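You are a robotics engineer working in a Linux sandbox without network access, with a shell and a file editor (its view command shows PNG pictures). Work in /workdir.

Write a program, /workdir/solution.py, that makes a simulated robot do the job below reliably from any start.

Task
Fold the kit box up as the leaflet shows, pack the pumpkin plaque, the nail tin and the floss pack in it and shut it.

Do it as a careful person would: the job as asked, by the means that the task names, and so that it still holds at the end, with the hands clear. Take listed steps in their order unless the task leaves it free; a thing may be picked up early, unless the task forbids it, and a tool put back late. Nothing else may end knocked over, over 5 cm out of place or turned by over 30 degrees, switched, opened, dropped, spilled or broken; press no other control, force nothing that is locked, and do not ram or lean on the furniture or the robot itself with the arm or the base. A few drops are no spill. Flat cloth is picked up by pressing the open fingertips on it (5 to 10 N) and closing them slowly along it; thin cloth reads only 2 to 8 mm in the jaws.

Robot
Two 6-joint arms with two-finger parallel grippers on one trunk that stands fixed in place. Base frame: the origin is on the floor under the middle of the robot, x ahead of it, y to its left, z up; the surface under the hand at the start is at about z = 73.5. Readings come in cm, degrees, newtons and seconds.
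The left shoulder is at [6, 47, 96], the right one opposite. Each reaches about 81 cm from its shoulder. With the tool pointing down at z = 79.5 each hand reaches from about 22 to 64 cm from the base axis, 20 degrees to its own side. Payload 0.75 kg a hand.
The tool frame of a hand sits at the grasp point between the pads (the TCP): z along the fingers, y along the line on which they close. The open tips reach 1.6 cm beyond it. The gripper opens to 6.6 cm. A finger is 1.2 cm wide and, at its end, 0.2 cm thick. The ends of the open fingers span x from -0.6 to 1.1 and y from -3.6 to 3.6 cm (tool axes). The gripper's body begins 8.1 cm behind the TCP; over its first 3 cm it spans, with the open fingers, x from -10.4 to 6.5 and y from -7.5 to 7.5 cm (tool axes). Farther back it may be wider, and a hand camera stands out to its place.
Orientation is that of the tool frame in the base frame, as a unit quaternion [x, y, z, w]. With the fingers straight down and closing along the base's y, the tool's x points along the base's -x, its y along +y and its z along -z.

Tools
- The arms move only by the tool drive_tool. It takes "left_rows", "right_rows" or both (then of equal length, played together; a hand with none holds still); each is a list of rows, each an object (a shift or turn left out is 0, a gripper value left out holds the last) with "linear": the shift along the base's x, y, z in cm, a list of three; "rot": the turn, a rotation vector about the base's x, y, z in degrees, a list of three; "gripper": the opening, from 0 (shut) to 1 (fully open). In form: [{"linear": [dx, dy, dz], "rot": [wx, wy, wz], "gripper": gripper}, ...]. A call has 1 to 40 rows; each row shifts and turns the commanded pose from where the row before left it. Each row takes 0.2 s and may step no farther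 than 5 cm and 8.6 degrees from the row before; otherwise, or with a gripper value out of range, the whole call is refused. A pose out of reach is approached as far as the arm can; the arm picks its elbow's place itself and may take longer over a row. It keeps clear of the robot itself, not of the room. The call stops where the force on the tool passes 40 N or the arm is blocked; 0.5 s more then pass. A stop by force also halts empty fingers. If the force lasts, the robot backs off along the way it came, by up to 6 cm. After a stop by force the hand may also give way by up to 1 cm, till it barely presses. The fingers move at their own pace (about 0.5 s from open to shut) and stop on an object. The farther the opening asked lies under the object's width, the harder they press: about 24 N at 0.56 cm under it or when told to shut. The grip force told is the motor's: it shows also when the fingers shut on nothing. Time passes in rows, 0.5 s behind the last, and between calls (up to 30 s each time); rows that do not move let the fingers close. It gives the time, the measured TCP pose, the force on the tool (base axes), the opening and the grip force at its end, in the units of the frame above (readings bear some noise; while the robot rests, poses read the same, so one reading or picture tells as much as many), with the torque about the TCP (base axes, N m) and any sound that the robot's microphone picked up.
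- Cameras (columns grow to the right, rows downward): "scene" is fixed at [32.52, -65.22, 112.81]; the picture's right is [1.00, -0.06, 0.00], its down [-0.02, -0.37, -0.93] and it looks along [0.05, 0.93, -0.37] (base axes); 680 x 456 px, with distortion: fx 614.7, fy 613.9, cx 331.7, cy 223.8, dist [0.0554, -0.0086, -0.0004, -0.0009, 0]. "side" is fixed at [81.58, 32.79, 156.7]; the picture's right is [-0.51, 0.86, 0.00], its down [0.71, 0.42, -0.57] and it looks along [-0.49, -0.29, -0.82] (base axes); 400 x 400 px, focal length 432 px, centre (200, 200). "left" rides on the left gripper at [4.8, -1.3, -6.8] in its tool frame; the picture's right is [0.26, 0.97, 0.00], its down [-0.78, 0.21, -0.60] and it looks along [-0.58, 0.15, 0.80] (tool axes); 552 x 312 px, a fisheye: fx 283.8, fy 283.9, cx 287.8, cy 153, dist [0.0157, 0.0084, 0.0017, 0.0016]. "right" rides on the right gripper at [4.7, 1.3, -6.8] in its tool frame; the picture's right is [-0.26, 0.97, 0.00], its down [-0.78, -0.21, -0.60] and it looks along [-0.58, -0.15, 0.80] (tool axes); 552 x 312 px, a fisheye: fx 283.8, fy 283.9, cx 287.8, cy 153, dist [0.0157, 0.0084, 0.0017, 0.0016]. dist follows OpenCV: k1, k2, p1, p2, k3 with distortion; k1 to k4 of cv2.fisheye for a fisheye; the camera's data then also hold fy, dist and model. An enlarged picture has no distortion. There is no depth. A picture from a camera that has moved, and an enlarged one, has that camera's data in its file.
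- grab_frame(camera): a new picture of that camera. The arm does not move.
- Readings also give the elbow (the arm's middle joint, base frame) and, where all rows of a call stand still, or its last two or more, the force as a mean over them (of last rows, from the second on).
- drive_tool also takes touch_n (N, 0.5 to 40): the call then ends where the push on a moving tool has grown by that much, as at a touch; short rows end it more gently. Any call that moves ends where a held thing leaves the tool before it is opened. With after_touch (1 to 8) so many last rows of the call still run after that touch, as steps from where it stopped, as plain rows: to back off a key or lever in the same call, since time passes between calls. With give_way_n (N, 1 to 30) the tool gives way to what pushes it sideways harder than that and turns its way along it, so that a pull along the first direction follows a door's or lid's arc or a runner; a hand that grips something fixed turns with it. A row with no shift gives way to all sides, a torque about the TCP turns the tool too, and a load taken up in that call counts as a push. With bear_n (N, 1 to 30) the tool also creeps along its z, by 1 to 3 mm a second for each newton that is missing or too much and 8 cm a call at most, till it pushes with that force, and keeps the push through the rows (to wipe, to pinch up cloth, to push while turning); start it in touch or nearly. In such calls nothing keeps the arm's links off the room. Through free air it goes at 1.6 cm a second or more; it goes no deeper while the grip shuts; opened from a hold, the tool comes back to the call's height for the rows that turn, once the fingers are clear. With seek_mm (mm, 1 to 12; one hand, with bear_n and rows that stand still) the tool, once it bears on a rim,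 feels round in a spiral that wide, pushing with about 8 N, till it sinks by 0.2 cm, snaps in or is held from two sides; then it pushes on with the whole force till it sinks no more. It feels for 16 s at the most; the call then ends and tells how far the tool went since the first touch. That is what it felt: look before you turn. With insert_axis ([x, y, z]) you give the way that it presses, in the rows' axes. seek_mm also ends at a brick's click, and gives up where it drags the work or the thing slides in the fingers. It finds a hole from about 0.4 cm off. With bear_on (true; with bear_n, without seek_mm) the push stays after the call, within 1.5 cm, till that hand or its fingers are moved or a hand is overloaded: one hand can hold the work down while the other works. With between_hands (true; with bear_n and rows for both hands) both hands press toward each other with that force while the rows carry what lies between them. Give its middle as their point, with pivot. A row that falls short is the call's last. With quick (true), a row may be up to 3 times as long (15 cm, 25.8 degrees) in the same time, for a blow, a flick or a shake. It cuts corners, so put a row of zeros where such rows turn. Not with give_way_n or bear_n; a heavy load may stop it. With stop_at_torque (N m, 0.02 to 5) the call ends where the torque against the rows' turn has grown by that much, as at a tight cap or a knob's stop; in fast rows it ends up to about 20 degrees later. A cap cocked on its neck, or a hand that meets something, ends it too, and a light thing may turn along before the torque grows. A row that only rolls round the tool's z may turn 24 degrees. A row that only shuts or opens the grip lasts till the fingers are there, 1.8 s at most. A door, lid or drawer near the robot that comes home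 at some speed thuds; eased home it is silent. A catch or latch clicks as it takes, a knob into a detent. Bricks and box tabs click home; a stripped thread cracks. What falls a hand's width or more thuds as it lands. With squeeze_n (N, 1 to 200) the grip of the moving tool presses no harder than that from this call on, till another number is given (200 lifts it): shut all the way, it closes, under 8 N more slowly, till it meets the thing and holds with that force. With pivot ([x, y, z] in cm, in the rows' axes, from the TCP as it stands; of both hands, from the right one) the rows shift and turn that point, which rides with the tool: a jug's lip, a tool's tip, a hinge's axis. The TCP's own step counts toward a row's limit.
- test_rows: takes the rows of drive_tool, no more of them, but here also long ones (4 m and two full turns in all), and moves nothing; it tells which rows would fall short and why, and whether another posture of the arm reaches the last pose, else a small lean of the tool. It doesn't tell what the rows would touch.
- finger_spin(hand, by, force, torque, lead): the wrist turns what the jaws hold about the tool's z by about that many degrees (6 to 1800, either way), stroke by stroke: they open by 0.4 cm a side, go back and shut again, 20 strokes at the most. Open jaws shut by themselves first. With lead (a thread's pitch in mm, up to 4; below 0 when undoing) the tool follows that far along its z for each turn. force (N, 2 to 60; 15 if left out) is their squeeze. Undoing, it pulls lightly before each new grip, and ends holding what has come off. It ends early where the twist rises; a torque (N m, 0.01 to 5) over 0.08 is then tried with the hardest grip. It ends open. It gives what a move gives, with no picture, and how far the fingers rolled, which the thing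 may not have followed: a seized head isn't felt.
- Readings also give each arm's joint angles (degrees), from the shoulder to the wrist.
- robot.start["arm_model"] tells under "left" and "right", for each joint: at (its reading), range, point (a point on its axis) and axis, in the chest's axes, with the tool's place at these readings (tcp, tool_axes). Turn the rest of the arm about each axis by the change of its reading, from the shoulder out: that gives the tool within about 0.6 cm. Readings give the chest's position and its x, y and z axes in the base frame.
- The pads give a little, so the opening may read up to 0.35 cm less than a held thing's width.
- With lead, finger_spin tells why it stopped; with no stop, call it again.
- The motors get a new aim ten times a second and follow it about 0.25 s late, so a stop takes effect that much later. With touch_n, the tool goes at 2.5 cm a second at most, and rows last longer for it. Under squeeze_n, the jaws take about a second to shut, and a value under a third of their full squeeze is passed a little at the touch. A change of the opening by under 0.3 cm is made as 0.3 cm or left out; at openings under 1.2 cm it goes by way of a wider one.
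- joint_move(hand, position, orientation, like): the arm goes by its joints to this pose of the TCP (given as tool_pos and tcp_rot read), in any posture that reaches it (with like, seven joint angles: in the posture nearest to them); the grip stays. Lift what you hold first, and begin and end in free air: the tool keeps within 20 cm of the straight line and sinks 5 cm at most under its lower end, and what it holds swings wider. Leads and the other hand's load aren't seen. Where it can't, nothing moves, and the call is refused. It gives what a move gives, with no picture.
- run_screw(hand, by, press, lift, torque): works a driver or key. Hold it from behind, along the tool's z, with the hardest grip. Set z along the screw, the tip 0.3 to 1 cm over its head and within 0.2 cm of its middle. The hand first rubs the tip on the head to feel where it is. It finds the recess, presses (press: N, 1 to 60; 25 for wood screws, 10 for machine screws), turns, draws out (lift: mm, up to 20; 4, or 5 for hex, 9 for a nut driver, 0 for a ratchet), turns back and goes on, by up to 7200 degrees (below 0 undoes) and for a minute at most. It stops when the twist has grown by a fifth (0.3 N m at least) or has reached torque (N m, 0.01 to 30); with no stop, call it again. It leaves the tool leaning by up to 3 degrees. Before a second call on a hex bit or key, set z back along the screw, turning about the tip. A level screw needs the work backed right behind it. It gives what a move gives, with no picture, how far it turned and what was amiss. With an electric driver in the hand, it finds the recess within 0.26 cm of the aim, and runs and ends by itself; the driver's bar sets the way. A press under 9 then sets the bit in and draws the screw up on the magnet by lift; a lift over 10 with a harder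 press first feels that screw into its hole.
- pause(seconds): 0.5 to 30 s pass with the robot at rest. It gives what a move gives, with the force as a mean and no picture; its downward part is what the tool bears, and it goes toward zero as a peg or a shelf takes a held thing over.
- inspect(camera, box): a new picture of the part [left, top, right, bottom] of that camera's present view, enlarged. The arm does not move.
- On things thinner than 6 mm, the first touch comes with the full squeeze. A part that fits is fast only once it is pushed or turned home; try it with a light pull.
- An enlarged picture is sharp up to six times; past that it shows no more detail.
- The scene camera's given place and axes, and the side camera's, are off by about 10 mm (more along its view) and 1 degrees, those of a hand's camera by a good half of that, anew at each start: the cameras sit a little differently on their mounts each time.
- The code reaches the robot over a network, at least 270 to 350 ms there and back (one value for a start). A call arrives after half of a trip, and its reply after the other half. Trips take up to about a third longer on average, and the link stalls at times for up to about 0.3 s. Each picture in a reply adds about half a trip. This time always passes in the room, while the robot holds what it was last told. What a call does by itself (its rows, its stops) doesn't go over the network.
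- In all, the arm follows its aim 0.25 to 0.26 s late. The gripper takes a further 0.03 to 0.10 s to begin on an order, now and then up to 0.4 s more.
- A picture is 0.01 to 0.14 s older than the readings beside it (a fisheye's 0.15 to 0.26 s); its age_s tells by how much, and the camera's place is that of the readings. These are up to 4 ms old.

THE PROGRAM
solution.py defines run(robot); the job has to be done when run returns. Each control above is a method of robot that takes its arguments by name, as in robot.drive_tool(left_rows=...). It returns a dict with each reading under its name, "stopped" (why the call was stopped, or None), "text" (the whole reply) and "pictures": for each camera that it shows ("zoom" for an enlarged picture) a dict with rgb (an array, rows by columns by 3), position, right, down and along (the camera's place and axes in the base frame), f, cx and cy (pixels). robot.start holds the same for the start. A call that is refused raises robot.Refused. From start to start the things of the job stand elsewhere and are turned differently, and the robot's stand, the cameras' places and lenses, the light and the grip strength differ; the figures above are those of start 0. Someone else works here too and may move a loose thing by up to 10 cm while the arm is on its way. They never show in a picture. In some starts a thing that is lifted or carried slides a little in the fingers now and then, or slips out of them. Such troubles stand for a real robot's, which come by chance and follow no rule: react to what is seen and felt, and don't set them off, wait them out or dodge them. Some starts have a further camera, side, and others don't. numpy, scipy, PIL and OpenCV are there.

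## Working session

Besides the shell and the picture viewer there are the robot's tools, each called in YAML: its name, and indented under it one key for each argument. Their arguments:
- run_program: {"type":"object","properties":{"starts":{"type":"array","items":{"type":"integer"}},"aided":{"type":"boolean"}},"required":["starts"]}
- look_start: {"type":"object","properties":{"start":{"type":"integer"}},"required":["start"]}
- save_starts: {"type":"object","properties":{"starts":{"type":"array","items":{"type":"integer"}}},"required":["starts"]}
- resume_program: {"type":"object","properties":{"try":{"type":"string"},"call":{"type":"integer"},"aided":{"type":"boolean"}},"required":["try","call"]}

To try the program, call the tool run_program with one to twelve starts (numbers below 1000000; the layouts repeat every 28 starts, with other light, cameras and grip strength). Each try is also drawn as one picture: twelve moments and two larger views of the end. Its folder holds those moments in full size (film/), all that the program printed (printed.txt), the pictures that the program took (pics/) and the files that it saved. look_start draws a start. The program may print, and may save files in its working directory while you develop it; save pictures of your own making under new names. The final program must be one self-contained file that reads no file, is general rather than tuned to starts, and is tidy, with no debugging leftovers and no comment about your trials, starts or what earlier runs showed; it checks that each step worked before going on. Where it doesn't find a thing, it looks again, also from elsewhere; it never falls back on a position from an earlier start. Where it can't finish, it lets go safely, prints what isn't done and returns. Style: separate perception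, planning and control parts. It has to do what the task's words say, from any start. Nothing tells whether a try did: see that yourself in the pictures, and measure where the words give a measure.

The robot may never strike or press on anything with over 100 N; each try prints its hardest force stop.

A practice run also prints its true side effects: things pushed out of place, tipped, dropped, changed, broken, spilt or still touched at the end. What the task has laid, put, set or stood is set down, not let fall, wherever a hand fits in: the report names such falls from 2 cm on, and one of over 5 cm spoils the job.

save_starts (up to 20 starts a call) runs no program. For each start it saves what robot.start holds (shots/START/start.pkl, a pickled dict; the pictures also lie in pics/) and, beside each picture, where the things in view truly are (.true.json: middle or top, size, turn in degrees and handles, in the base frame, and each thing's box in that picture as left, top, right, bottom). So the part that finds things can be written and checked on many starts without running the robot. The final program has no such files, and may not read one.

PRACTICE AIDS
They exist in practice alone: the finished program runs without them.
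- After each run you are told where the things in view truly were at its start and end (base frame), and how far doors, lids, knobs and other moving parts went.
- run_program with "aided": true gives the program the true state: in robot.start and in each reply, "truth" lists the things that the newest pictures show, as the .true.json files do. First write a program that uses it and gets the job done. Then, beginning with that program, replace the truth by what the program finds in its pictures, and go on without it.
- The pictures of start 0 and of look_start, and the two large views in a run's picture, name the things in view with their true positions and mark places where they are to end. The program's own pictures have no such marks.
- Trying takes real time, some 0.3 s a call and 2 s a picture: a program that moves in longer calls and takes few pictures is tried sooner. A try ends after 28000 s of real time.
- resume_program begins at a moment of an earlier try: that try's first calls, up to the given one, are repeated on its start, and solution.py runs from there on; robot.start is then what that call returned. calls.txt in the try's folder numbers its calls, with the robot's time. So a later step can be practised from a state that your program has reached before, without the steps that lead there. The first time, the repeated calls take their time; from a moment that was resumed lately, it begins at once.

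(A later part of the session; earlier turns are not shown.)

View /workdir/pics/leaf.png

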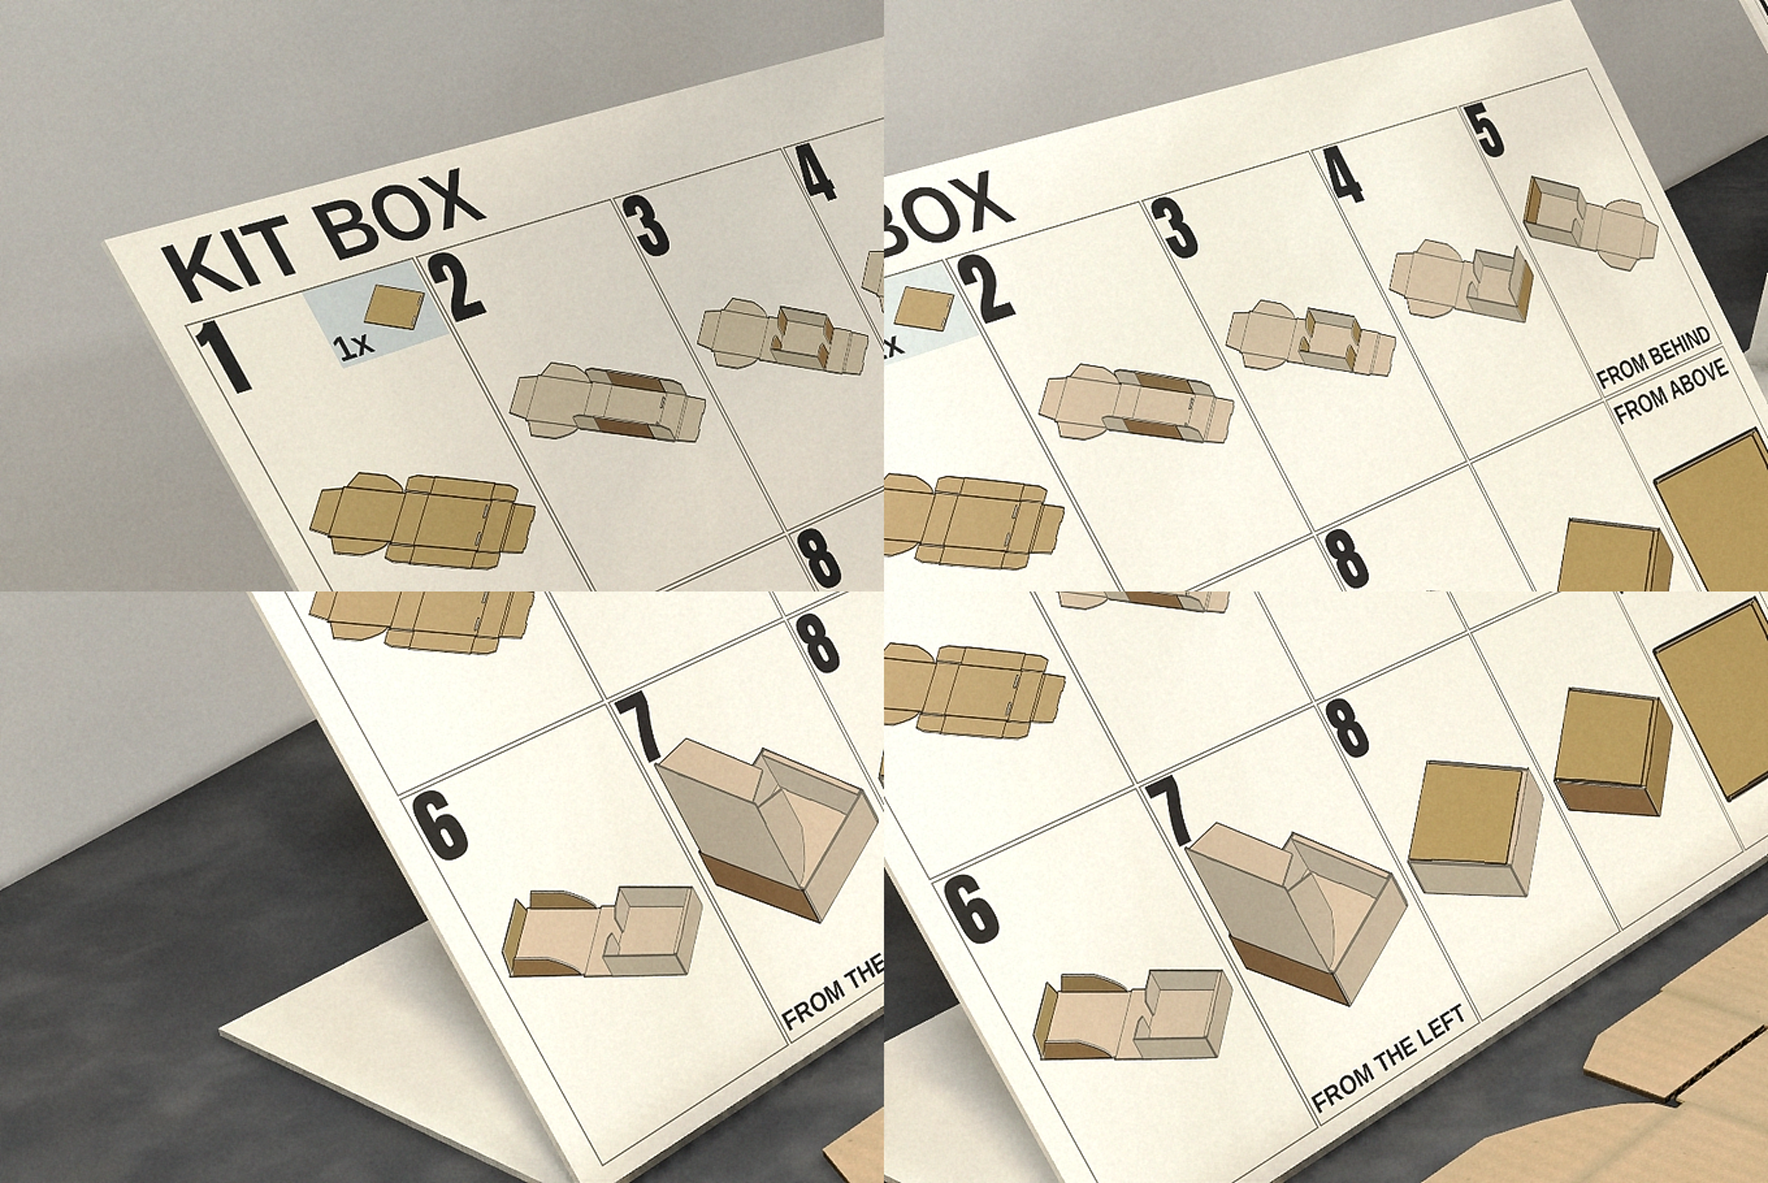

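```bash
cd /workdir; mkdir -p notes tools; python3 -c "
import json,glob,os,pickle,numpy as np
from collections import defaultdict
P=defaultdict(list)
for s in range(28):
    T={}
    for f in glob.glob(f'shots/{s}/pics/*.true.json'):
        for t in json.load(open(f))['things']: T[t['name']]=t
    b=T['kit box']; a=np.radians(b['yaw']); R=np.array([[np.cos(a),np.sin(a),0],[-np.sin(a),np.cos(a),0],[0,0,1]])
    if 'leaflet' in T: print(s,T['leaflet']['centre'],T['leaflet']['yaw'], b['centre'], b['yaw'])
    for n,t in T.items():
        if 'pivot' in t:
            g=lambda p:R@(np.array(p)-b['centre'])
            P[n].append(np.r_[g(t['centre']),g(t['pivot']),R@t['axis'],g(t['handles'][0]) if 'handles' in t else [0,0,0],t['shut_open']])
np.set_printoptions(precision=2,suppress=True,linewidth=200)
for n in sorted(P): print(n.ljust(26),len(P[n]),np.mean(P[n],0))
"
python3 - <<'E'
import pickle,numpy as np
d=pickle.load(open('/workdir/shots/1/start.pkl','rb'))
print(d['arm_model'])
for s in range(28):
    d=pickle.load(open(f'/workdir/shots/{s}/start.pkl','rb'))
    print(s,d['arm_model']['left']['point'][1],d['chest position'],d['left_tool_pos'],d['right_tool_pos'],d['left_tcp_rot'],d['pictures']['left']['f'],d['pictures']['left']['rgb'].shape, 'side' in d['pictures'] and d['pictures']['side']['position'])
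E
```

```text
2 [62.6, 27.8, 86.8] -88.0 [27.4, 20.8, 73.6] -24.0
3 [61.4, 26.0, 86.8] -89.0 [31.3, 12.6, 73.6] 9.0
13 [45.9, 47.5, 86.8] -29.0 [32.6, 22.6, 73.6] 54.0
15 [58.0, 38.2, 86.8] -35.0 [33.2, 15.0, 73.6] 72.0
25 [62.3, 22.0, 86.8] -81.0 [31.5, 17.2, 73.6] 37.0
kit box back wall          15 [-0.02 10.31  0.   -0.    7.67  0.    1.   -0.    0.    0.    0.    0.   90.    0.  ]
kit box front wall         11 [ -0.05 -10.33   0.    -0.03  -7.66   0.    -1.     0.     0.     0.     0.     0.    90.     0.  ]
kit box inner wall         6 [ -0.03 -16.26   0.    -0.01 -13.64   0.    -1.     0.     0.    -0.   -18.07   0.    90.     0.  ]
kit box left back ear      3 [-10.28  10.33   0.   -10.39   7.35   0.     1.    -0.     0.    -9.26  12.57   0.    90.     0.  ]
kit box left front ear     9 [-10.32 -10.28   0.   -10.37  -7.34   0.    -1.     0.     0.    -9.25 -12.54   0.    90.     0.  ]
kit box left side          10 [-10.33   0.02   0.    -7.67   0.01   0.     0.     1.     0.     0.     0.     0.    90.     0.  ]
kit box lid                3 [-0.04 20.13  0.   -0.04 12.93  0.    1.    0.01  0.    0.    0.    0.   90.    0.  ]
kit box lid flap           1 [-0.07 29.41  0.   -0.08 27.22  0.    1.    0.01  0.   -0.09 30.94  0.   90.    0.  ]
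kit box right back ear     11 [10.3  10.24  0.   10.36  7.31  0.    1.    0.    0.    9.85 12.49  0.   90.    0.  ]
kit box right front ear    9 [ 10.3  -10.26   0.    10.36  -7.33   0.    -1.     0.     0.     9.85 -12.53   0.    90.     0.  ]
kit box right lid wing     3 [ 9.17 20.49  0.    7.14 20.14  0.    0.   -1.    0.   10.83 21.74  0.   90.    0.  ]
kit box right side         12 [10.31 -0.03  0.    7.64 -0.02  0.   -0.   -1.    0.    0.    0.    0.   90.    0.  ]
kit box wall top           10 [ -0.01 -13.3    0.    -0.01 -12.96   0.    -1.     0.     0.     0.     0.     0.    90.     0.  ]
{'left': {'at': [17.19, 18.71, 0.0, 82.79, -0.11, 79.49, 17.02], 'range': [[-175.0, 175.0], [-104.0, 70.0], [0.0, 0.0], [2.0, 178.0], [-175.0, 175.0], [-105.0, 126.0], [-175.0, 175.0]], 'point': [[6.0, 47.0, -4.8], [6.0, 47.0, 0.0], [6.0, 47.0, 0.0], [20.58, 42.49, 26.5], [39.31, 36.7, 22.52], [48.67, 33.8, 20.53], [48.5, 33.87, 10.05]], 'axis': [[0.0, 0.0, -1.0], [0.2955, 0.9553, 0.0], [0.0, 0.0, 0.0], [0.2955, 0.9553, 0.0], [-0.9362, 0.2896, 0.1993], [0.2959, 0.9552, 0.0019], [0.0159, -0.0069, 0.9999]], 'slides': [False, False, False, False, False, False, False], 'tcp': [48.36, 33.94, 0.56], 'tool_axes': [[-0.9999, 0.0025, 0.0151], [0.0026, 1.0, 0.0069], [-0.0151, 0.0069, -0.9999]]}, 'right': {'at': [61.59, 23.67, 0.0, 80.01, -0.02, 77.12, 61.28], 'range': [[-175.0, 175.0], [-104.0, 70.0], [0.0, 0.0], [2.0, 178.0], [-175.0, 175.0], [-105.0, 126.0], [-175.0, 175.0]], 'point': [[6.0, -47.0, -4.81], [6.0, -47.0, 0.0], [6.0, -47.0, 0.0], [14.32, -31.61, 25.09], [23.57, -14.52, 20.36], [28.19, -5.97, 17.99], [28.12, -6.1, 7.52]], 'axis': [[0.0, 0.0, 1.0], [-0.8796, 0.4757, 0.0], [0.0, 0.0, 0.0], [-0.8796, 0.4757, 0.0], [0.4622, 0.8546, -0.2365], [-0.8796, 0.4757, -0.0003], [-0.0064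, -0.0124, -0.9999]], 'slides': [False, False, False, False, False, False, False], 'tcp': [28.07, -6.22, -1.98], 'tool_axes': [[-1.0, -0.0047, 0.0056], [-0.0048, 0.9999, -0.0124], [-0.0056, -0.0124, -0.9999]]}}
0 [6.0, 47.0, 0.0] [-0.0, 0.01, 96.01] [31.81, 15.42, 104.4] [37.52, -18.2, 100.45] [0.002, 1.0, 0.007, -0.005] 283.8 (312, 552, 3) [ 81.58  32.79 156.7 ]
1 [6.0, 47.0, 0.0] [-0.0, -0.0, 95.99] [48.36, 33.96, 96.57] [28.08, -6.22, 94.02] [0.001, 1.0, 0.004, -0.008] 283.8 (312, 552, 3) [  2.86 -53.63 180.49]
2 [6.0, 47.0, 0.0] [-0.01, 0.01, 96.0] [48.08, 34.08, 98.4] [28.37, -5.02, 105.44] [0.001, 1.0, 0.004, -0.008] 283.8 (312, 552, 3) [ -0.94  88.02 139.18]
3 [6.0, 47.0, 0.0] [0.01, -0.02, 96.01] [37.42, 18.36, 97.96] [33.29, -11.68, 105.26] [0.002, 1.0, 0.006, -0.006] 283.8 (312, 552, 3) [ 68.56 -25.1  153.29]
4 [6.0, 47.0, 0.0] [-0.01, 0.0, 95.99] [34.88, 4.58, 98.57] [41.97, -28.33, 96.89] [0.003, 1.0, 0.007, -0.004] 283.8 (312, 552, 3) [ 79.39 -20.79 159.01]
5 [6.0, 47.0, 0.0] [0.0, 0.0, 96.0] [34.68, 23.27, 99.99] [28.11, -6.51, 105.93] [0.001, 1.0, 0.006, -0.006] 283.8 (312, 552, 3) [  5.29  88.04 133.52]
6 [6.0, 47.0, 0.0] [-0.0, 0.0, 96.0] [37.2, 18.77, 98.55] [39.97, -11.56, 96.55] [0.002, 1.0, 0.004, -0.005] 283.8 (312, 552, 3) [ 91.92   4.52 146.37]
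7 [6.0, 47.0, 0.0] [-0.0, -0.0, 96.0] [32.04, 14.84, 105.2] [33.62, -10.47, 104.42] [0.002, 1.0, 0.005, -0.004] 283.8 (312, 552, 3) [ 12.99  68.7  154.57]
8 [6.0, 47.0, 0.0] [0.01, 0.0, 95.99] [36.38, 20.45, 100.95] [33.74, -9.91, 98.76] [0.001, 1.0, 0.005, -0.006] 283.8 (312, 552, 3) [ 52.57 -80.36 156.79]
9 [6.0, 47.0, 0.0] [0.02, -0.0, 95.99] [31.82, 15.46, 103.75] [39.89, -11.83, 95.96] [0.001, 1.0, 0.008, -0.005] 283.8 (312, 552, 3) [  5.31 -36.17 146.95]
10 [6.0, 47.0, 0.0] [-0.0, 0.01, 96.0] [33.23, 29.71, 106.51] [28.76, -1.59, 105.61] [0.001, 1.0, 0.004, -0.006] 283.8 (312, 552, 3) [ 77.19   9.39 158.88]
11 [6.0, 47.0, 0.0] [0.01, 0.0, 96.01] [31.93, 15.09, 106.72] [36.72, -19.58, 97.12] [0.002, 1.0, 0.007, -0.005] 283.8 (312, 552, 3) [-20.27 -50.7  178.94]
12 [6.0, 47.0, 0.0] [0.0, -0.02, 95.99] [27.75, 7.9, 106.41] [36.96, -27.1, 97.77] [0.002, 1.0, 0.008, -0.005] 283.8 (312, 552, 3) [-16.05 -38.5  141.79]
13 [6.0, 47.0, 0.0] [-0.02, -0.0, 95.99] [45.88, 32.66, 96.54] [28.18, -5.95, 102.58] [0.001, 1.0, 0.003, -0.008] 283.8 (312, 552, 3) [ 57.66 -71.78 168.66]
14 [6.0, 47.0, 0.0] [-0.0, 0.0, 95.99] [38.24, 16.5, 97.43] [36.12, -20.85, 102.79] [0.002, 1.0, 0.005, -0.007] 283.8 (312, 552, 3) [ -1.98 -34.52 149.14]
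15 [6.0, 47.0, 0.0] [0.02, -0.01, 96.01] [36.03, 21.13, 102.05] [32.98, -12.36, 103.09] [0.001, 1.0, 0.004, -0.004] 283.8 (312, 552, 3) [119.73  -9.23 172.09]
16 [6.0, 47.0, 0.0] [-0.01, -0.01, 95.99] [33.66, 10.29, 101.43] [31.12, -16.74, 105.64] [0.002, 1.0, 0.007, -0.005] 283.8 (312, 552, 3) [  8.57   4.68 170.04]
17 [6.0, 47.0, 0.0] [-0.0, -0.0, 96.01] [36.5, 20.24, 102.16] [32.91, -12.63, 101.65] [0.001, 1.0, 0.005, -0.006] 283.8 (312, 552, 3) [  5.11 -26.16 159.92]
18 [6.0, 47.0, 0.0] [-0.02, 0.01, 96.0] [38.01, 17.15, 99.33] [33.11, -11.93, 101.2] [0.002, 1.0, 0.007, -0.006] 283.8 (312, 552, 3) [-14.58 -40.73 138.95]
19 [6.0, 47.0, 0.0] [-0.02, -0.01, 95.98] [34.59, 6.35, 97.24] [40.32, -25.97, 103.68] [0.003, 1.0, 0.008, -0.005] 283.8 (312, 552, 3) [ 13.94  73.99 135.59]
20 [6.0, 47.0, 0.0] [-0.01, 0.0, 95.98] [37.96, 17.16, 98.83] [32.81, -12.87, 102.77] [0.001, 1.0, 0.004, -0.006] 283.8 (312, 552, 3) [-30.61 -69.3  210.36]
21 [6.0, 47.0, 0.0] [-0.01, 0.01, 96.0] [27.91, 7.13, 104.58] [35.92, -21.19, 105.25] [0.002, 1.0, 0.007, -0.004] 283.8 (312, 552, 3) [-39.01 -53.2  169.78]
22 [6.0, 47.0, 0.0] [-0.01, 0.01, 95.99] [35.05, 22.51, 98.23] [28.27, -5.16, 94.08] [0.001, 1.0, 0.005, -0.007] 283.8 (312, 552, 3) [ -5.07 113.29 149.71]
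23 [6.0, 47.0, 0.0] [0.01, 0.01, 96.0] [36.59, 20.13, 102.23] [33.84, -9.83, 101.39] [0.001, 1.0, 0.006, -0.005] 283.8 (312, 552, 3) [ 80.72  13.84 156.09]
24 [6.0, 47.0, 0.0] [0.0, -0.01, 96.0] [33.86, 34.21, 97.08] [34.86, -4.83, 99.85] [0.0, 1.0, 0.003, -0.006] 283.8 (312, 552, 3) [-18.92 -26.43 135.65]
25 [6.0, 47.0, 0.0] [0.01, 0.01, 95.99] [36.78, 19.71, 99.01] [27.04, -10.01, 105.66] [0.001, 1.0, 0.005, -0.006] 283.8 (312, 552, 3) [ 74.22 -23.47 153.47]
26 [6.0, 47.0, 0.0] [0.0, -0.01, 95.99] [33.24, 11.84, 103.1] [31.5, -15.83, 105.78] [0.003, 1.0, 0.006, -0.005] 283.8 (312, 552, 3) [  2.38  88.31 133.86]
27 [6.0, 47.0, 0.0] [-0.0, -0.02, 96.0] [33.41, 11.25, 101.49] [32.37, -13.92, 100.43] [0.003, 1.0, 0.006, -0.005] 283.8 (312, 552, 3) [ 81.33  20.24 155.4 ]
```

```bash
cd /workdir; cat > tools/cam.py <<'E'
import numpy as np, cv2, json
def load(path):
    c=json.load(open(path.replace('.png','.json')))
    c['rgb']=cv2.imread(path)[...,::-1]
    return c
def project(c,P):
    P=np.asarray(P,float)-np.asarray(c['position'])
    x=P@np.asarray(c['right']); y=P@np.asarray(c['down']); z=P@np.asarray(c['along'])
    fy=c.get('fy',c['f']); m=c.get('model')
    if m=='fisheye':
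        r=np.hypot(x,y); th=np.arctan2(r,z); k=c['dist']; t2=th*th
        d=th*(1+t2*(k[0]+t2*(k[1]+t2*(k[2]+t2*k[3]))))/np.maximum(r,1e-9)
        u,v=x*d,y*d
    else:
        u,v=x/z,y/z
        if m=='radial':
            k1,k2,p1,p2,k3=c['dist']; r2=u*u+v*v; s=1+r2*(k1+r2*(k2+r2*k3))
            u,v=u*s+2*p1*u*v+p2*(r2+2*u*u), v*s+p1*(r2+2*v*v)+2*p2*u*v
    return np.stack([c['f']*u+c['cx'],fy*v+c['cy']],-1)
def rectify(c,origin,yaw,xr,yr,res,z=73.8):
    xs=np.arange(xr[0],xr[1],res); ys=np.arange(yr[1],yr[0],-res)
    X,Y=np.meshgrid(xs,ys); a=np.radians(yaw)
    P=np.stack([origin[0]+X*np.cos(a)-Y*np.sin(a),origin[1]+X*np.sin(a)+Y*np.cos(a),X*0+z],-1)
    uv=project(c,P).astype(np.float32)
    return cv2.remap(np.ascontiguousarray(c['rgb']),uv[...,0],uv[...,1],cv2.INTER_CUBIC)
E
cat > solution.py <<'E'
import numpy as np, pickle
def run(robot):
    r=robot.grab_frame(camera='side')
    for box in ([120,170,340,370],[130,180,230,280],[180,200,280,300],[230,260,340,370],[150,240,250,340],[60,0,200,120],[240,0,360,120]):
        r=robot.inspect(camera='side',box=box)
    r=robot.inspect(camera='scene',box=[260,0,440,200])
    r=robot.inspect(camera='scene',box=[310,130,390,200])
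    r=robot.inspect(camera='scene',box=[260,240,500,390])
    r=robot.inspect(camera='left',box=[100,60,460,260])
    print(r['text'])
    r=robot.drive_tool(left_rows=[{'linear':[3,0,0]}]*4,right_rows=[{'linear':[0,-1,0]}]*4)
    print(r['text']); print(r.keys(), r['pictures'].keys())
    r=robot.drive_tool(left_rows=[{'linear':[0,0,0],'gripper':0}]*4,right_rows=[{'rot':[0,0,8],'gripper':0}]*4)
    print(r['text']); print(r.keys(), r['pictures'].keys())
    r=robot.grab_frame(camera='left')
    r=robot.grab_frame(camera='right')
    r=robot.inspect(camera='scene',box=[260,0,440,200])
    r=robot.test_rows(left_rows=[{'linear':[30,0,-20]}])
    print(r)
    r=robot.pause(seconds=0.5)
    print(r['text'])
    print([x for x in dir(robot) if not x.startswith('_')])
E
```

```text
(no output)
```

run_program:
  starts: [0]
  aided: true

```text
start 0: the program ran to its end; ended at 12 s after 19 calls; force stops 0; side effects: none; picture: runs/004_start0/film.png
truly, at the start (base frame, cm): kit box middle [43.6, 11.3, 73.6], turned -8.0 degrees; pumpkin plaque middle [51.8, -13.0, 74.3], turned 15.0 degrees; kit box inside top [43.7, 11.5, 73.8], turned -8.0 degrees; nail tin middle [25.9, -10.8, 74.3], turned -17.0 degrees; floss pack middle [38.0, -11.8, 74.3], turned -117.0 degrees; string pin middle [38.8, -18.6, 75.9], turned -90.0 degrees; string pin middle [34.8, -18.6, 75.9], turned -90.0 degrees; string pin middle [42.8, -18.6, 75.9], turned -90.0 degrees; string pin middle [38.8, -23.4, 75.9], turned -90.0 degrees; string pin middle [30.8, -18.6, 75.9], turned -90.0 degrees; string pin middle [34.8, -23.4, 75.9], turned -90.0 degrees; string pin middle [42.8, -23.4, 75.9], turned -90.0 degrees; string pin middle [30.8, -23.4, 75.9], turned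 -90.0 degrees; string pin middle [26.8, -18.6, 75.9], turned -90.0 degrees; pin holder middle [34.8, -21.0, 74.5], turned -90.0 degrees; string pin middle [26.8, -23.4, 75.9], turned -90.0 degrees
truly, at the end (base frame, cm): kit box middle [43.6, 11.3, 73.6], turned -8.0 degrees; pumpkin plaque middle [51.8, -13.0, 74.3], turned 15.0 degrees; kit box inside top [43.7, 11.5, 73.8], turned -8.0 degrees; nail tin middle [25.9, -10.8, 74.3], turned -17.0 degrees; floss pack middle [38.0, -11.8, 74.3], turned -117.0 degrees; string pin middle [38.8, -23.4, 75.9], turned -90.0 degrees; string pin middle [34.8, -23.4, 75.9], turned -90.0 degrees; string pin middle [38.8, -18.6, 75.9], turned -90.0 degrees; string pin middle [34.8, -18.6, 75.9], turned -90.0 degrees; string pin middle [42.8, -23.4, 75.9], turned -90.0 degrees; string pin middle [42.8, -18.6, 75.9], turned -90.0 degrees; string pin middle [30.8, -23.4, 75.9], turned -90.0 degrees; string pin middle [30.8, -18.6, 75.9], turned -90.0 degrees; pin holder middle [34.8, -21.0, 74.5], turned -90.0 degrees; string pin middle [26.8, -23.4, 75.9], turned -90.0 degrees; string pin middle [26.8, -18.6, 75.9], turned -90.0 degrees
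 -10.8, 74.3], 'size': [5.6, 3.8, 1.6], 'yaw': -17.0, 'tilt': 0, 'foot_top_z': [73.5, 75.1]}, {'name': 'floss pack', 'centre': [38.0, -11.8, 74.3], 'size': [5.8, 3.4, 1.6], 'yaw': -117.0, 'tilt': 0, 'foot_top_z': [73.5, 75.1]}, {'name': 'string pin', 'centre': [38.8, -23.4, 75.9], 'size': [1.4, 1.4, 3.3], 'yaw': -90.0, 'tilt': 0, 'foot_top_z': [74.3, 77.6]}, {'name': 'string pin', 'centre': [34.8, -23.4, 75.9], 'size': [1.4, 1.4, 3.3], 'yaw': -90.0, 'tilt': 0, 'foot_top_z': [74.3, 77.6]}, {'name': 'string pin', 'centre': [38.8, -18.6, 75.9], 'size': [1.4, 1.4, 3.3], 'yaw': -90.0, 'tilt': 0, 'foot_top_z': [74.3, 77.6]}, {'name': 'string pin', 'centre': [34.8, -18.6, 75.9], 'size': [1.4, 1.4, 3.3], 'yaw': -90.0, 'tilt': 0, 'foot_top_z': [74.3, 77.6]}, {'name': 'string pin', 'centre': [42.8, -23.4, 75.9], 'size': [1.4, 1.4, 3.3], 'yaw': -90.0, 'tilt': 0, 'foot_top_z': [74.3, 77.6]}, {'name': 'string pin', 'centre': [42.8, -18.6, 75.9], 'size': [1.4, 1.4, 3.3], 'yaw': -90.0, 'tilt': 0, 'foot_top_z': [74.3, 77.6]}, {'name': 'string pin', 'centre': [30.8, -23.4, 75.9], 'size': [1.4, 1.4, 3.3], 'yaw': -90.0, 'tilt': 0, 'foot_top_z': [74.3, 77.6]}, {'name': 'string pin', 'centre': [30.8, -18.6, 75.9], 'size': [1.4, 1.4, 3.3], 'yaw': -90.0, 'tilt': 0, 'foot_top_z': [74.3, 77.6]}, {'name': 'pin holder', 'centre': [34.8, -21.0, 74.5], 'size': [8.4, 20.0, 2.0], 'yaw': -90.0, 'tilt': 0, 'foot_top_z': [73.5, 75.5]}, {'name': 'string pin', 'centre': [26.8, -23.4, 75.9], 'size': [1.4, 1.4, 3.3], 'yaw': -90.0, 'tilt': 0, 'foot_top_z': [74.3, 77.6]}, {'name': 'string pin', 'centre': [26.8, -18.6, 75.9], 'size': [1.4, 1.4, 3.3], 'yaw': -90.0, 'tilt': 0, 'foot_top_z': [74.3, 77.6]}], 'pictures': {}}
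time: 12.1
left_tool_pos: [43.78, 15.49, 104.24]
left_tcp_rot: [0.0, 1.0, 0.005, -0.006]
left_ft_force: [-4.8, 3.9, -2.8]
left_mean force: [-4.39, 3.71, -2.49]
left_ft_torque: [-0.03, -0.07, 0.02]
left_grip_width: 0.0
left_grip_force: 18.0
left_joint angles: [39.8, 29.4, 0.0, 51.0, 0.0, 100.6, 39.7]
left_elbow: [21.29, 34.21, 119.19]
right_tool_pos: [37.62, -22.1, 100.09]
right_tcp_rot: [-0.275, 0.961, -0.006, -0.012]
right_ft_force: [3.5, 3.2, 1.7]
right_mean force: [3.59, 3.0, 0.97]
right_ft_torque: [-0.05, 0.05, 0.01]
right_grip_width: 0.0
right_grip_force: 18.6
right_joint angles: [38.3, 10.1, 0.0, 88.4, -0.2, 83.1, 6.4]
right_elbow: [14.68, -40.08, 124.51]
chest position: [-0.0, 0.01, 96.01]
chest axes: [[1.0, 0.0, 0.0], [0.0, 1.0, 0.0], [0.0, 0.0, 1.0]]
['Refused', 'start']
```

```bash
cd /workdir; cut -c1-600 runs/004_start0/printed.txt | head -120; ls runs/004_start0/pics; cat runs/004_start0/calls.txt; python3 - <<'E'
import sys; sys.path.insert(0,'tools')
from cam import *
c=load('runs/004_start0/pics/002_zoom.png'); print({k:v for k,v in c.items() if k!='rgb'},c['rgb'].shape)
im=rectify(c,[43.6,11.3],-8,(-16,16),(-22,34),0.04)
cv2.imwrite('pics/rect.png',np.rot90(im[...,::-1]))
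E
```

```text
1.26 times; it has an f, cx and cy of its own
time: 7.4
left_tool_pos: [43.67, 15.5, 104.19]
left_tcp_rot: [0.0, 1.0, 0.005, -0.007]
left_ft_force: [-4.9, 3.5, -2.5]
left_ft_torque: [-0.07, -0.03, 0.0]
left_grip_width: 6.59
left_grip_force: 0.1
left_joint angles: [39.8, 29.2, 0.0, 51.4, 0.1, 100.4, 39.8]
left_elbow: [21.19, 34.28, 119.3]
right_tool_pos: [37.58, -22.02, 100.11]
right_tcp_rot: [-0.003, 1.0, -0.009, -0.01]
right_ft_force: [4.2, 3.5, 1.1]
right_ft_torque: [-0.04, 0.1, -0.02]
right_grip_width: 6.59
right_grip_force: 0.0
right_joint angles: [38.4, 10.1, 0.0, 88.3, -0.1, 83.1, 38.1]
right_elbow: [14.68, -40.08, 124.51]
left joints allow a turn about the tool's z of: [210.0, -130.0]
right joints allow a turn about the tool's z of: [130.0, -210.0]
chest position: [-0.0, 0.01, 96.01]
chest axes: [[1.0, 0.0, 0.0], [0.0, 1.0, 0.0], [0.0, 0.0, 1.0]]
dict_keys(['stopped', 'text', 'time', 'left_tool_pos', 'left_tcp_rot', 'left_ft_force', 'left_ft_torque', 'left_grip_width', 'left_grip_force', 'left_joint angles', 'left_elbow', 'right_tool_pos', 'right_tcp_rot', 'right_ft_force', 'right_ft_torque', 'right_grip_width', 'right_grip_force', 'right_joint angles', 'right_elbow', "left joints allow a turn about the tool's z of", "right joints allow a turn about the tool's z of", 'chest position', 'chest axes', 'truth', 'pictures']) dict_keys([])
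time: 9.1
left_tool_pos: [43.78, 15.49, 104.24]
left_tcp_rot: [0.0, 1.0, 0.005, -0.006]
left_ft_force: [-4.4, 3.8, -2.1]
left_ft_torque: [-0.06, -0.06, -0.01]
left_grip_width: 0.0
left_grip_force: 17.8
left_joint angles: [39.8, 29.4, 0.0, 51.0, 0.0, 100.6, 39.7]
left_elbow: [21.29, 34.21, 119.19]
right_tool_pos: [37.61, -22.09, 100.1]
right_tcp_rot: [-0.275, 0.961, -0.006, -0.012]
right_ft_force: [2.5, 2.1, 1.3]
right_ft_torque: [-0.02, 0.05, -0.01]
right_grip_width: 0.0
right_grip_force: 18.9
right_joint angles: [38.3, 10.1, 0.0, 88.4, -0.1, 83.1, 6.4]
right_elbow: [14.68, -40.08, 124.51]
left joints allow a turn about the tool's z of: [210.0, -130.0]
right joints allow a turn about the tool's z of: [170.0, -180.0]
chest position: [-0.0, 0.01, 96.01]
chest axes: [[1.0, 0.0, 0.0], [0.0, 1.0, 0.0], [0.0, 0.0, 1.0]]
dict_keys(['stopped', 'text', 'time', 'left_tool_pos', 'left_tcp_rot', 'left_ft_force', 'left_ft_torque', 'left_grip_width', 'left_grip_force', 'left_joint angles', 'left_elbow', 'right_tool_pos', 'right_tcp_rot', 'right_ft_force', 'right_ft_torque', 'right_grip_width', 'right_grip_force', 'right_joint angles', 'right_elbow', "left joints allow a turn about the tool's z of", "right joints allow a turn about the tool's z of", 'chest position', 'chest axes', 'truth', 'pictures']) dict_keys([])
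{'stopped': None, 'text': 'left hand would fall short: row 1 (row 1: the arm is stretched; short by 26.0 cm and 0.0 degrees; no clear posture reaches the last pose from here)', 'left hand would fall short': 'row 1 (row 1: the arm is stretched; short by 26.0 cm and 0.0 degrees; no clear posture reaches the last pose from here)', 'truth': [{'name': 'kit box', 'centre': [43.6, 11.3, 73.6], 'size': [15.3, 15.3, 0.3], 'yaw': -8.0, 'tilt': 0, 'foot_top_z': [73.5, 73.8]}, {'name': 'pumpkin plaque', 'centre': [51.8, -13.0, 74.3], 'size': [5.7, 5.3, 1.6], 'yaw': 15.0, 'tilt': 0, 'foot_top_z': [73.5, 75
time: 12.1
left_tool_pos: [43.78, 15.49, 104.24]
left_tcp_rot: [0.0, 1.0, 0.005, -0.006]
left_ft_force: [-4.8, 3.9, -2.8]
left_mean force: [-4.39, 3.71, -2.49]
left_ft_torque: [-0.03, -0.07, 0.02]
left_grip_width: 0.0
left_grip_force: 18.0
left_joint angles: [39.8, 29.4, 0.0, 51.0, 0.0, 100.6, 39.7]
left_elbow: [21.29, 34.21, 119.19]
right_tool_pos: [37.62, -22.1, 100.09]
right_tcp_rot: [-0.275, 0.961, -0.006, -0.012]
right_ft_force: [3.5, 3.2, 1.7]
right_mean force: [3.59, 3.0, 0.97]
right_ft_torque: [-0.05, 0.05, 0.01]
right_grip_width: 0.0
right_grip_force: 18.6
right_joint angles: [38.3, 10.1, 0.0, 88.4, -0.2, 83.1, 6.4]
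right_elbow: [14.68, -40.08, 124.51]
chest position: [-0.0, 0.01, 96.01]
chest axes: [[1.0, 0.0, 0.0], [0.0, 1.0, 0.0], [0.0, 0.0, 1.0]]
['Refused', 'start']
000_left.json
000_left.png
000_right.json
000_right.png
000_scene.json
000_scene.png
000_side.json
000_side.png
001_side.json
001_side.png
002_zoom.json
002_zoom.png
003_zoom.json
003_zoom.png
004_zoom.json
004_zoom.png
005_zoom.json
005_zoom.png
006_zoom.json
006_zoom.png
007_zoom.json
007_zoom.png
008_zoom.json
008_zoom.png
009_zoom.json
009_zoom.png
010_zoom.json
010_zoom.png
011_zoom.json
011_zoom.png
013_zoom.json
013_zoom.png
016_left.json
016_left.png
017_right.json
017_right.png
018_zoom.json
018_zoom.png
1 0.2 s grab_frame
2 0.7 s inspect
3 1.2 s inspect
4 1.7 s inspect
5 2.2 s inspect
6 2.7 s inspect
7 3.2 s inspect
8 3.8 s inspect
9 4.2 s inspect
10 4.7 s inspect
11 5.2 s inspect
12 5.6 s inspect
13 7.4 s drive_tool
14 9.1 s drive_tool
15 9.4 s grab_frame
16 9.8 s grab_frame
17 10.3 s inspect
18 10.8 s test_rows
19 12.1 s pause
{'position': [81.58, 32.79, 156.7], 'right': [-0.5099, 0.8602, 0.0], 'down': [0.7061, 0.4185, -0.5712], 'along': [-0.4914, -0.2912, -0.8208], 'f': 785.3, 'cx': 145.5, 'cy': 72.7, 'age_s': 0.113} (400, 400, 3)
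```

View /workdir/pics/rect.png

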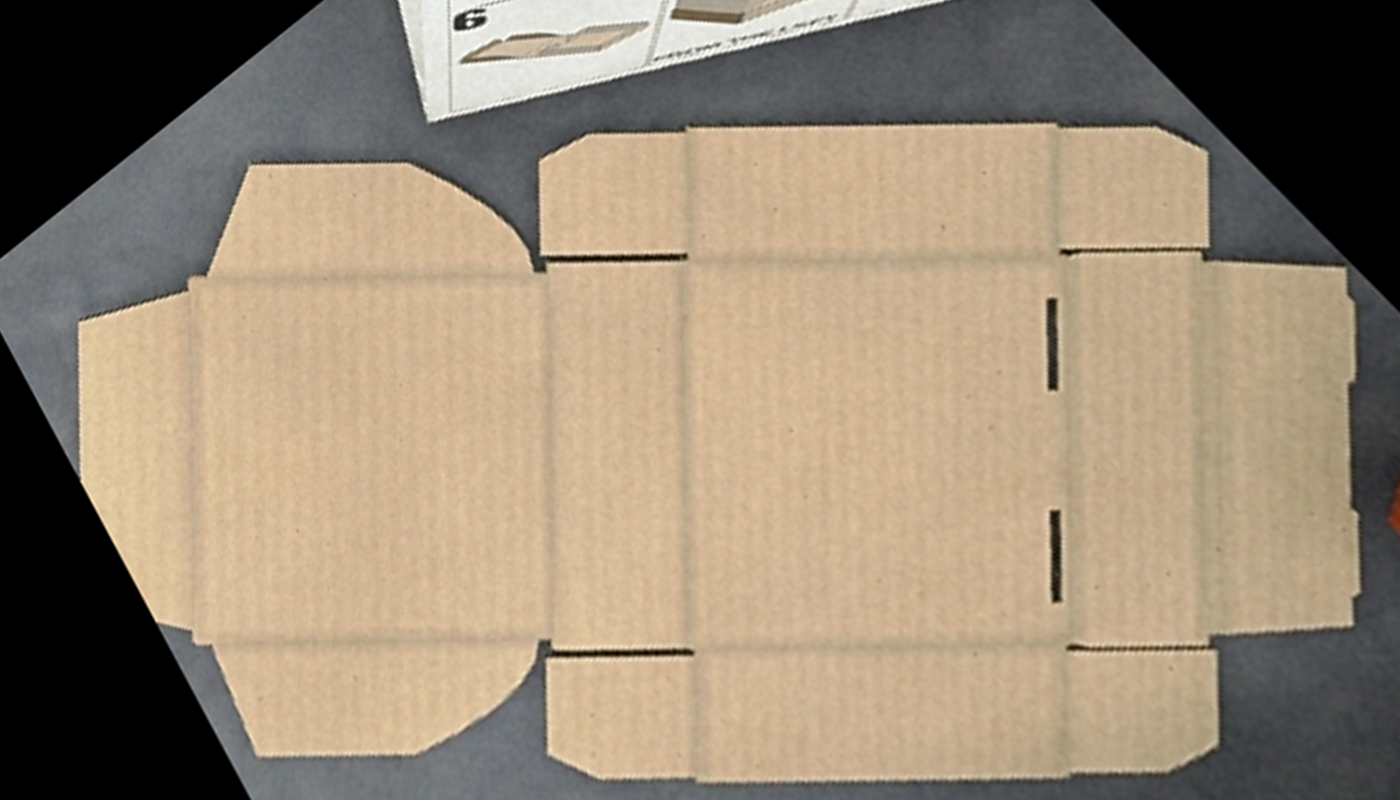

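```bash
cd /workdir; python3 - <<'E'
import cv2,numpy as np
p='runs/004_start0/pics/'
L=lambda n,s:cv2.resize(cv2.imread(p+n+'.png'),s,interpolation=cv2.INTER_CUBIC)
g=lambda im:(255*(im/255.)**0.55).astype(np.uint8)
a=np.hstack([L('009_zoom',(680,456)),L('010_zoom',(680,456)),L('018_zoom',(680,456))])
b=np.hstack([L('016_left',(807,456)),L('017_right',(807,456)),L('008_zoom',(426,456))])
cv2.imwrite('pics/g.png',g(np.vstack([a,b])))
E
```

```text
(no output)
```

View /workdir/pics/g.png

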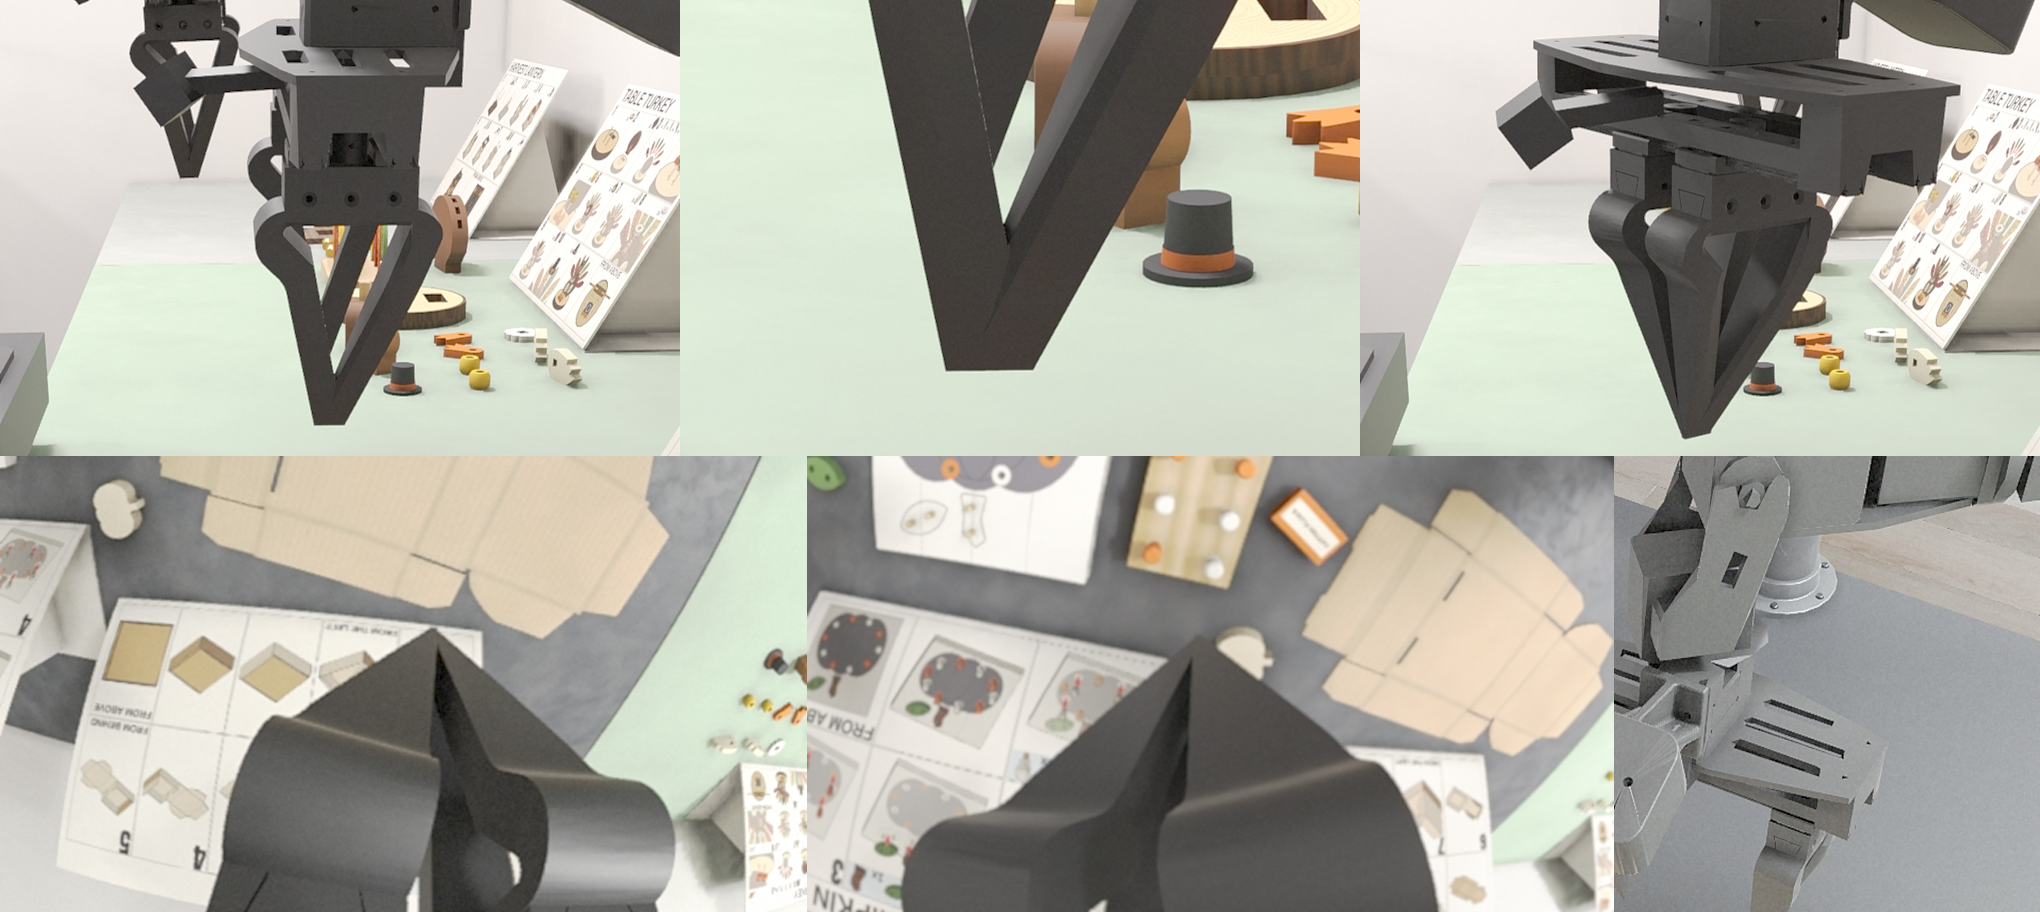

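```bash
cd /workdir; cat > tools/x0.py <<'E'
import numpy as np, pickle, cv2
from scipy.spatial.transform import Rotation as Rot, Slerp
np.set_printoptions(precision=2,suppress=True,linewidth=200)
DOWN=np.diag([-1.,1,-1])
def rz(a): return Rot.from_euler('z',a,degrees=True).as_matrix()
def ori(yaw=0,tilt=0,az=0):
    "tool down, turned by yaw, then fingers pointed toward azimuth az by tilt"
    a=np.radians(az); ax=np.array([np.sin(a),-np.cos(a),0])
    return Rot.from_rotvec(ax*np.radians(tilt)).as_matrix()@rz(yaw)@DOWN
class Bot:
    def __init__(s,robot):
        s.r=robot; s.last=robot.start; s.cmd={h:s.pose(h) for h in('left','right')}; s.log=[]
    def pose(s,h): return np.array(s.last[h+'_tool_pos'],float),Rot.from_quat(s.last[h+'_tcp_rot']).as_matrix()
    def tip(s,h):
        p,R=s.pose(h); return p+R[:,2]*1.6
    def force(s,h): return np.array(s.last.get(h+'_mean force',s.last[h+'_ft_force']))
    def rows(s,h,way,step,turn):
        p,R=s.cmd[h]; out=[]
        for w in way:
            tip,R1=np.array(w[0],float),w[1]; g=w[2] if len(w)>2 else None
            t0=p+R[:,2]*1.6
            rv=Rot.from_matrix(R1@R.T).as_rotvec()
            n=max(1,int(np.ceil(max(np.linalg.norm(tip-t0)/step,np.degrees(np.linalg.norm(rv))/turn)-1e-6)))
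            Rs=R
            for i in range(1,n+1):
                Rn=Rot.from_rotvec(rv*i/n).as_matrix()@Rs; pn=t0+(tip-t0)*i/n-Rn[:,2]*1.6
                row={'linear':(pn-p).tolist(),'rot':np.degrees(rv/n).tolist()}
                if g is not None: row['gripper']=float(g)
                out.append(row); p,R=pn,Rn
        s.cmd[h]=(p,R); return out
    def go(s,left=None,right=None,step=3,turn=8,hold=0,**kw):
        rr={}
        for h,w in(('left',left),('right',right)):
            if w: rr[h]=s.rows(h,w,step,turn)
        n=max(len(v) for v in rr.values())+hold
        for v in rr.values(): v+=[{'linear':[0,0,0]}]*(n-len(v))
        for i in range(0,n,40):
            s.last=s.r.drive_tool(**{h+'_rows':v[i:i+40] for h,v in rr.items()},**kw)
            if s.last['stopped']:
                print('STOP',s.last['stopped']);break
        return s.last
    def ctip(s,h):
        p,R=s.cmd[h]; return p+R[:,2]*1.6
    def show(s,h,tag=''):
        p,R=s.pose(h)
        print(tag,h,'t',s.last['time'],'cmd',s.ctip(h),'read-cmd',s.tip(h)-s.ctip(h),'drot',np.degrees(Rot.from_matrix(R@s.cmd[h][1].T).as_rotvec()),'F',s.force(h),'w',s.last[h+'_grip_width'])
    def truth(s,name):
        for t in s.last.get('truth',[]):
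            if t['name']==name: return t
    def parts(s):
        print('   ',{t['name'][8:]:(t['now'] if 'now' in t else (t.get('centre'),t['yaw'],t.get('tilt'))) for t in s.last.get('truth',[]) if t['name'].startswith('kit box') and 'inside' not in t['name']})
E
cat > tools/e.py <<'E'
def run(robot):
    b=Bot(robot)
    for h in('left','right'): b.show(h)
    b.go(left=[([30,35,100],ori())],right=[([34,-14,95],ori(),1)])
    for yaw,g in((0,1),(90,1),(90,0),(45,0)):
        b.go(right=[([34,-14,95],ori(yaw),g)],hold=3); b.show('right')
        robot.inspect(camera='scene',box=[160,-60+60,520,240])
        robot.grab_frame(camera='right')
    b.go(right=[([34,-14,88],ori(90),0)],hold=3); b.show('right')
    robot.inspect(camera='scene',box=[260,170,420,300])
    b.go(right=[([34,-14,95],ori(0),0)])
    # touch tests with the left hand on the table
    b.go(left=[([25,20,90],ori(),0),([25,20,76],ori(),0)],hold=2); b.show('left')
    for z in (75,74.5,74,73.5,73,72.5,72,71.5,72,72.5,73,73.5,74,74.5,75,76):
        b.go(left=[([25,20,z],ori())],hold=2); b.show('left')
    robot.grab_frame(camera='left')
    r=b.go(left=[([25,20,70],ori())],step=0.3,touch_n=3); b.show('left'); print(r['text'][:400])
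    r=b.go(left=[([25,20,70],ori())],hold=2); b.show('left')
    r=b.go(left=[([25,20,75],ori())],hold=2); b.show('left')
E
cat tools/x0.py tools/e.py > solution.py
```

```text
(no output)
```

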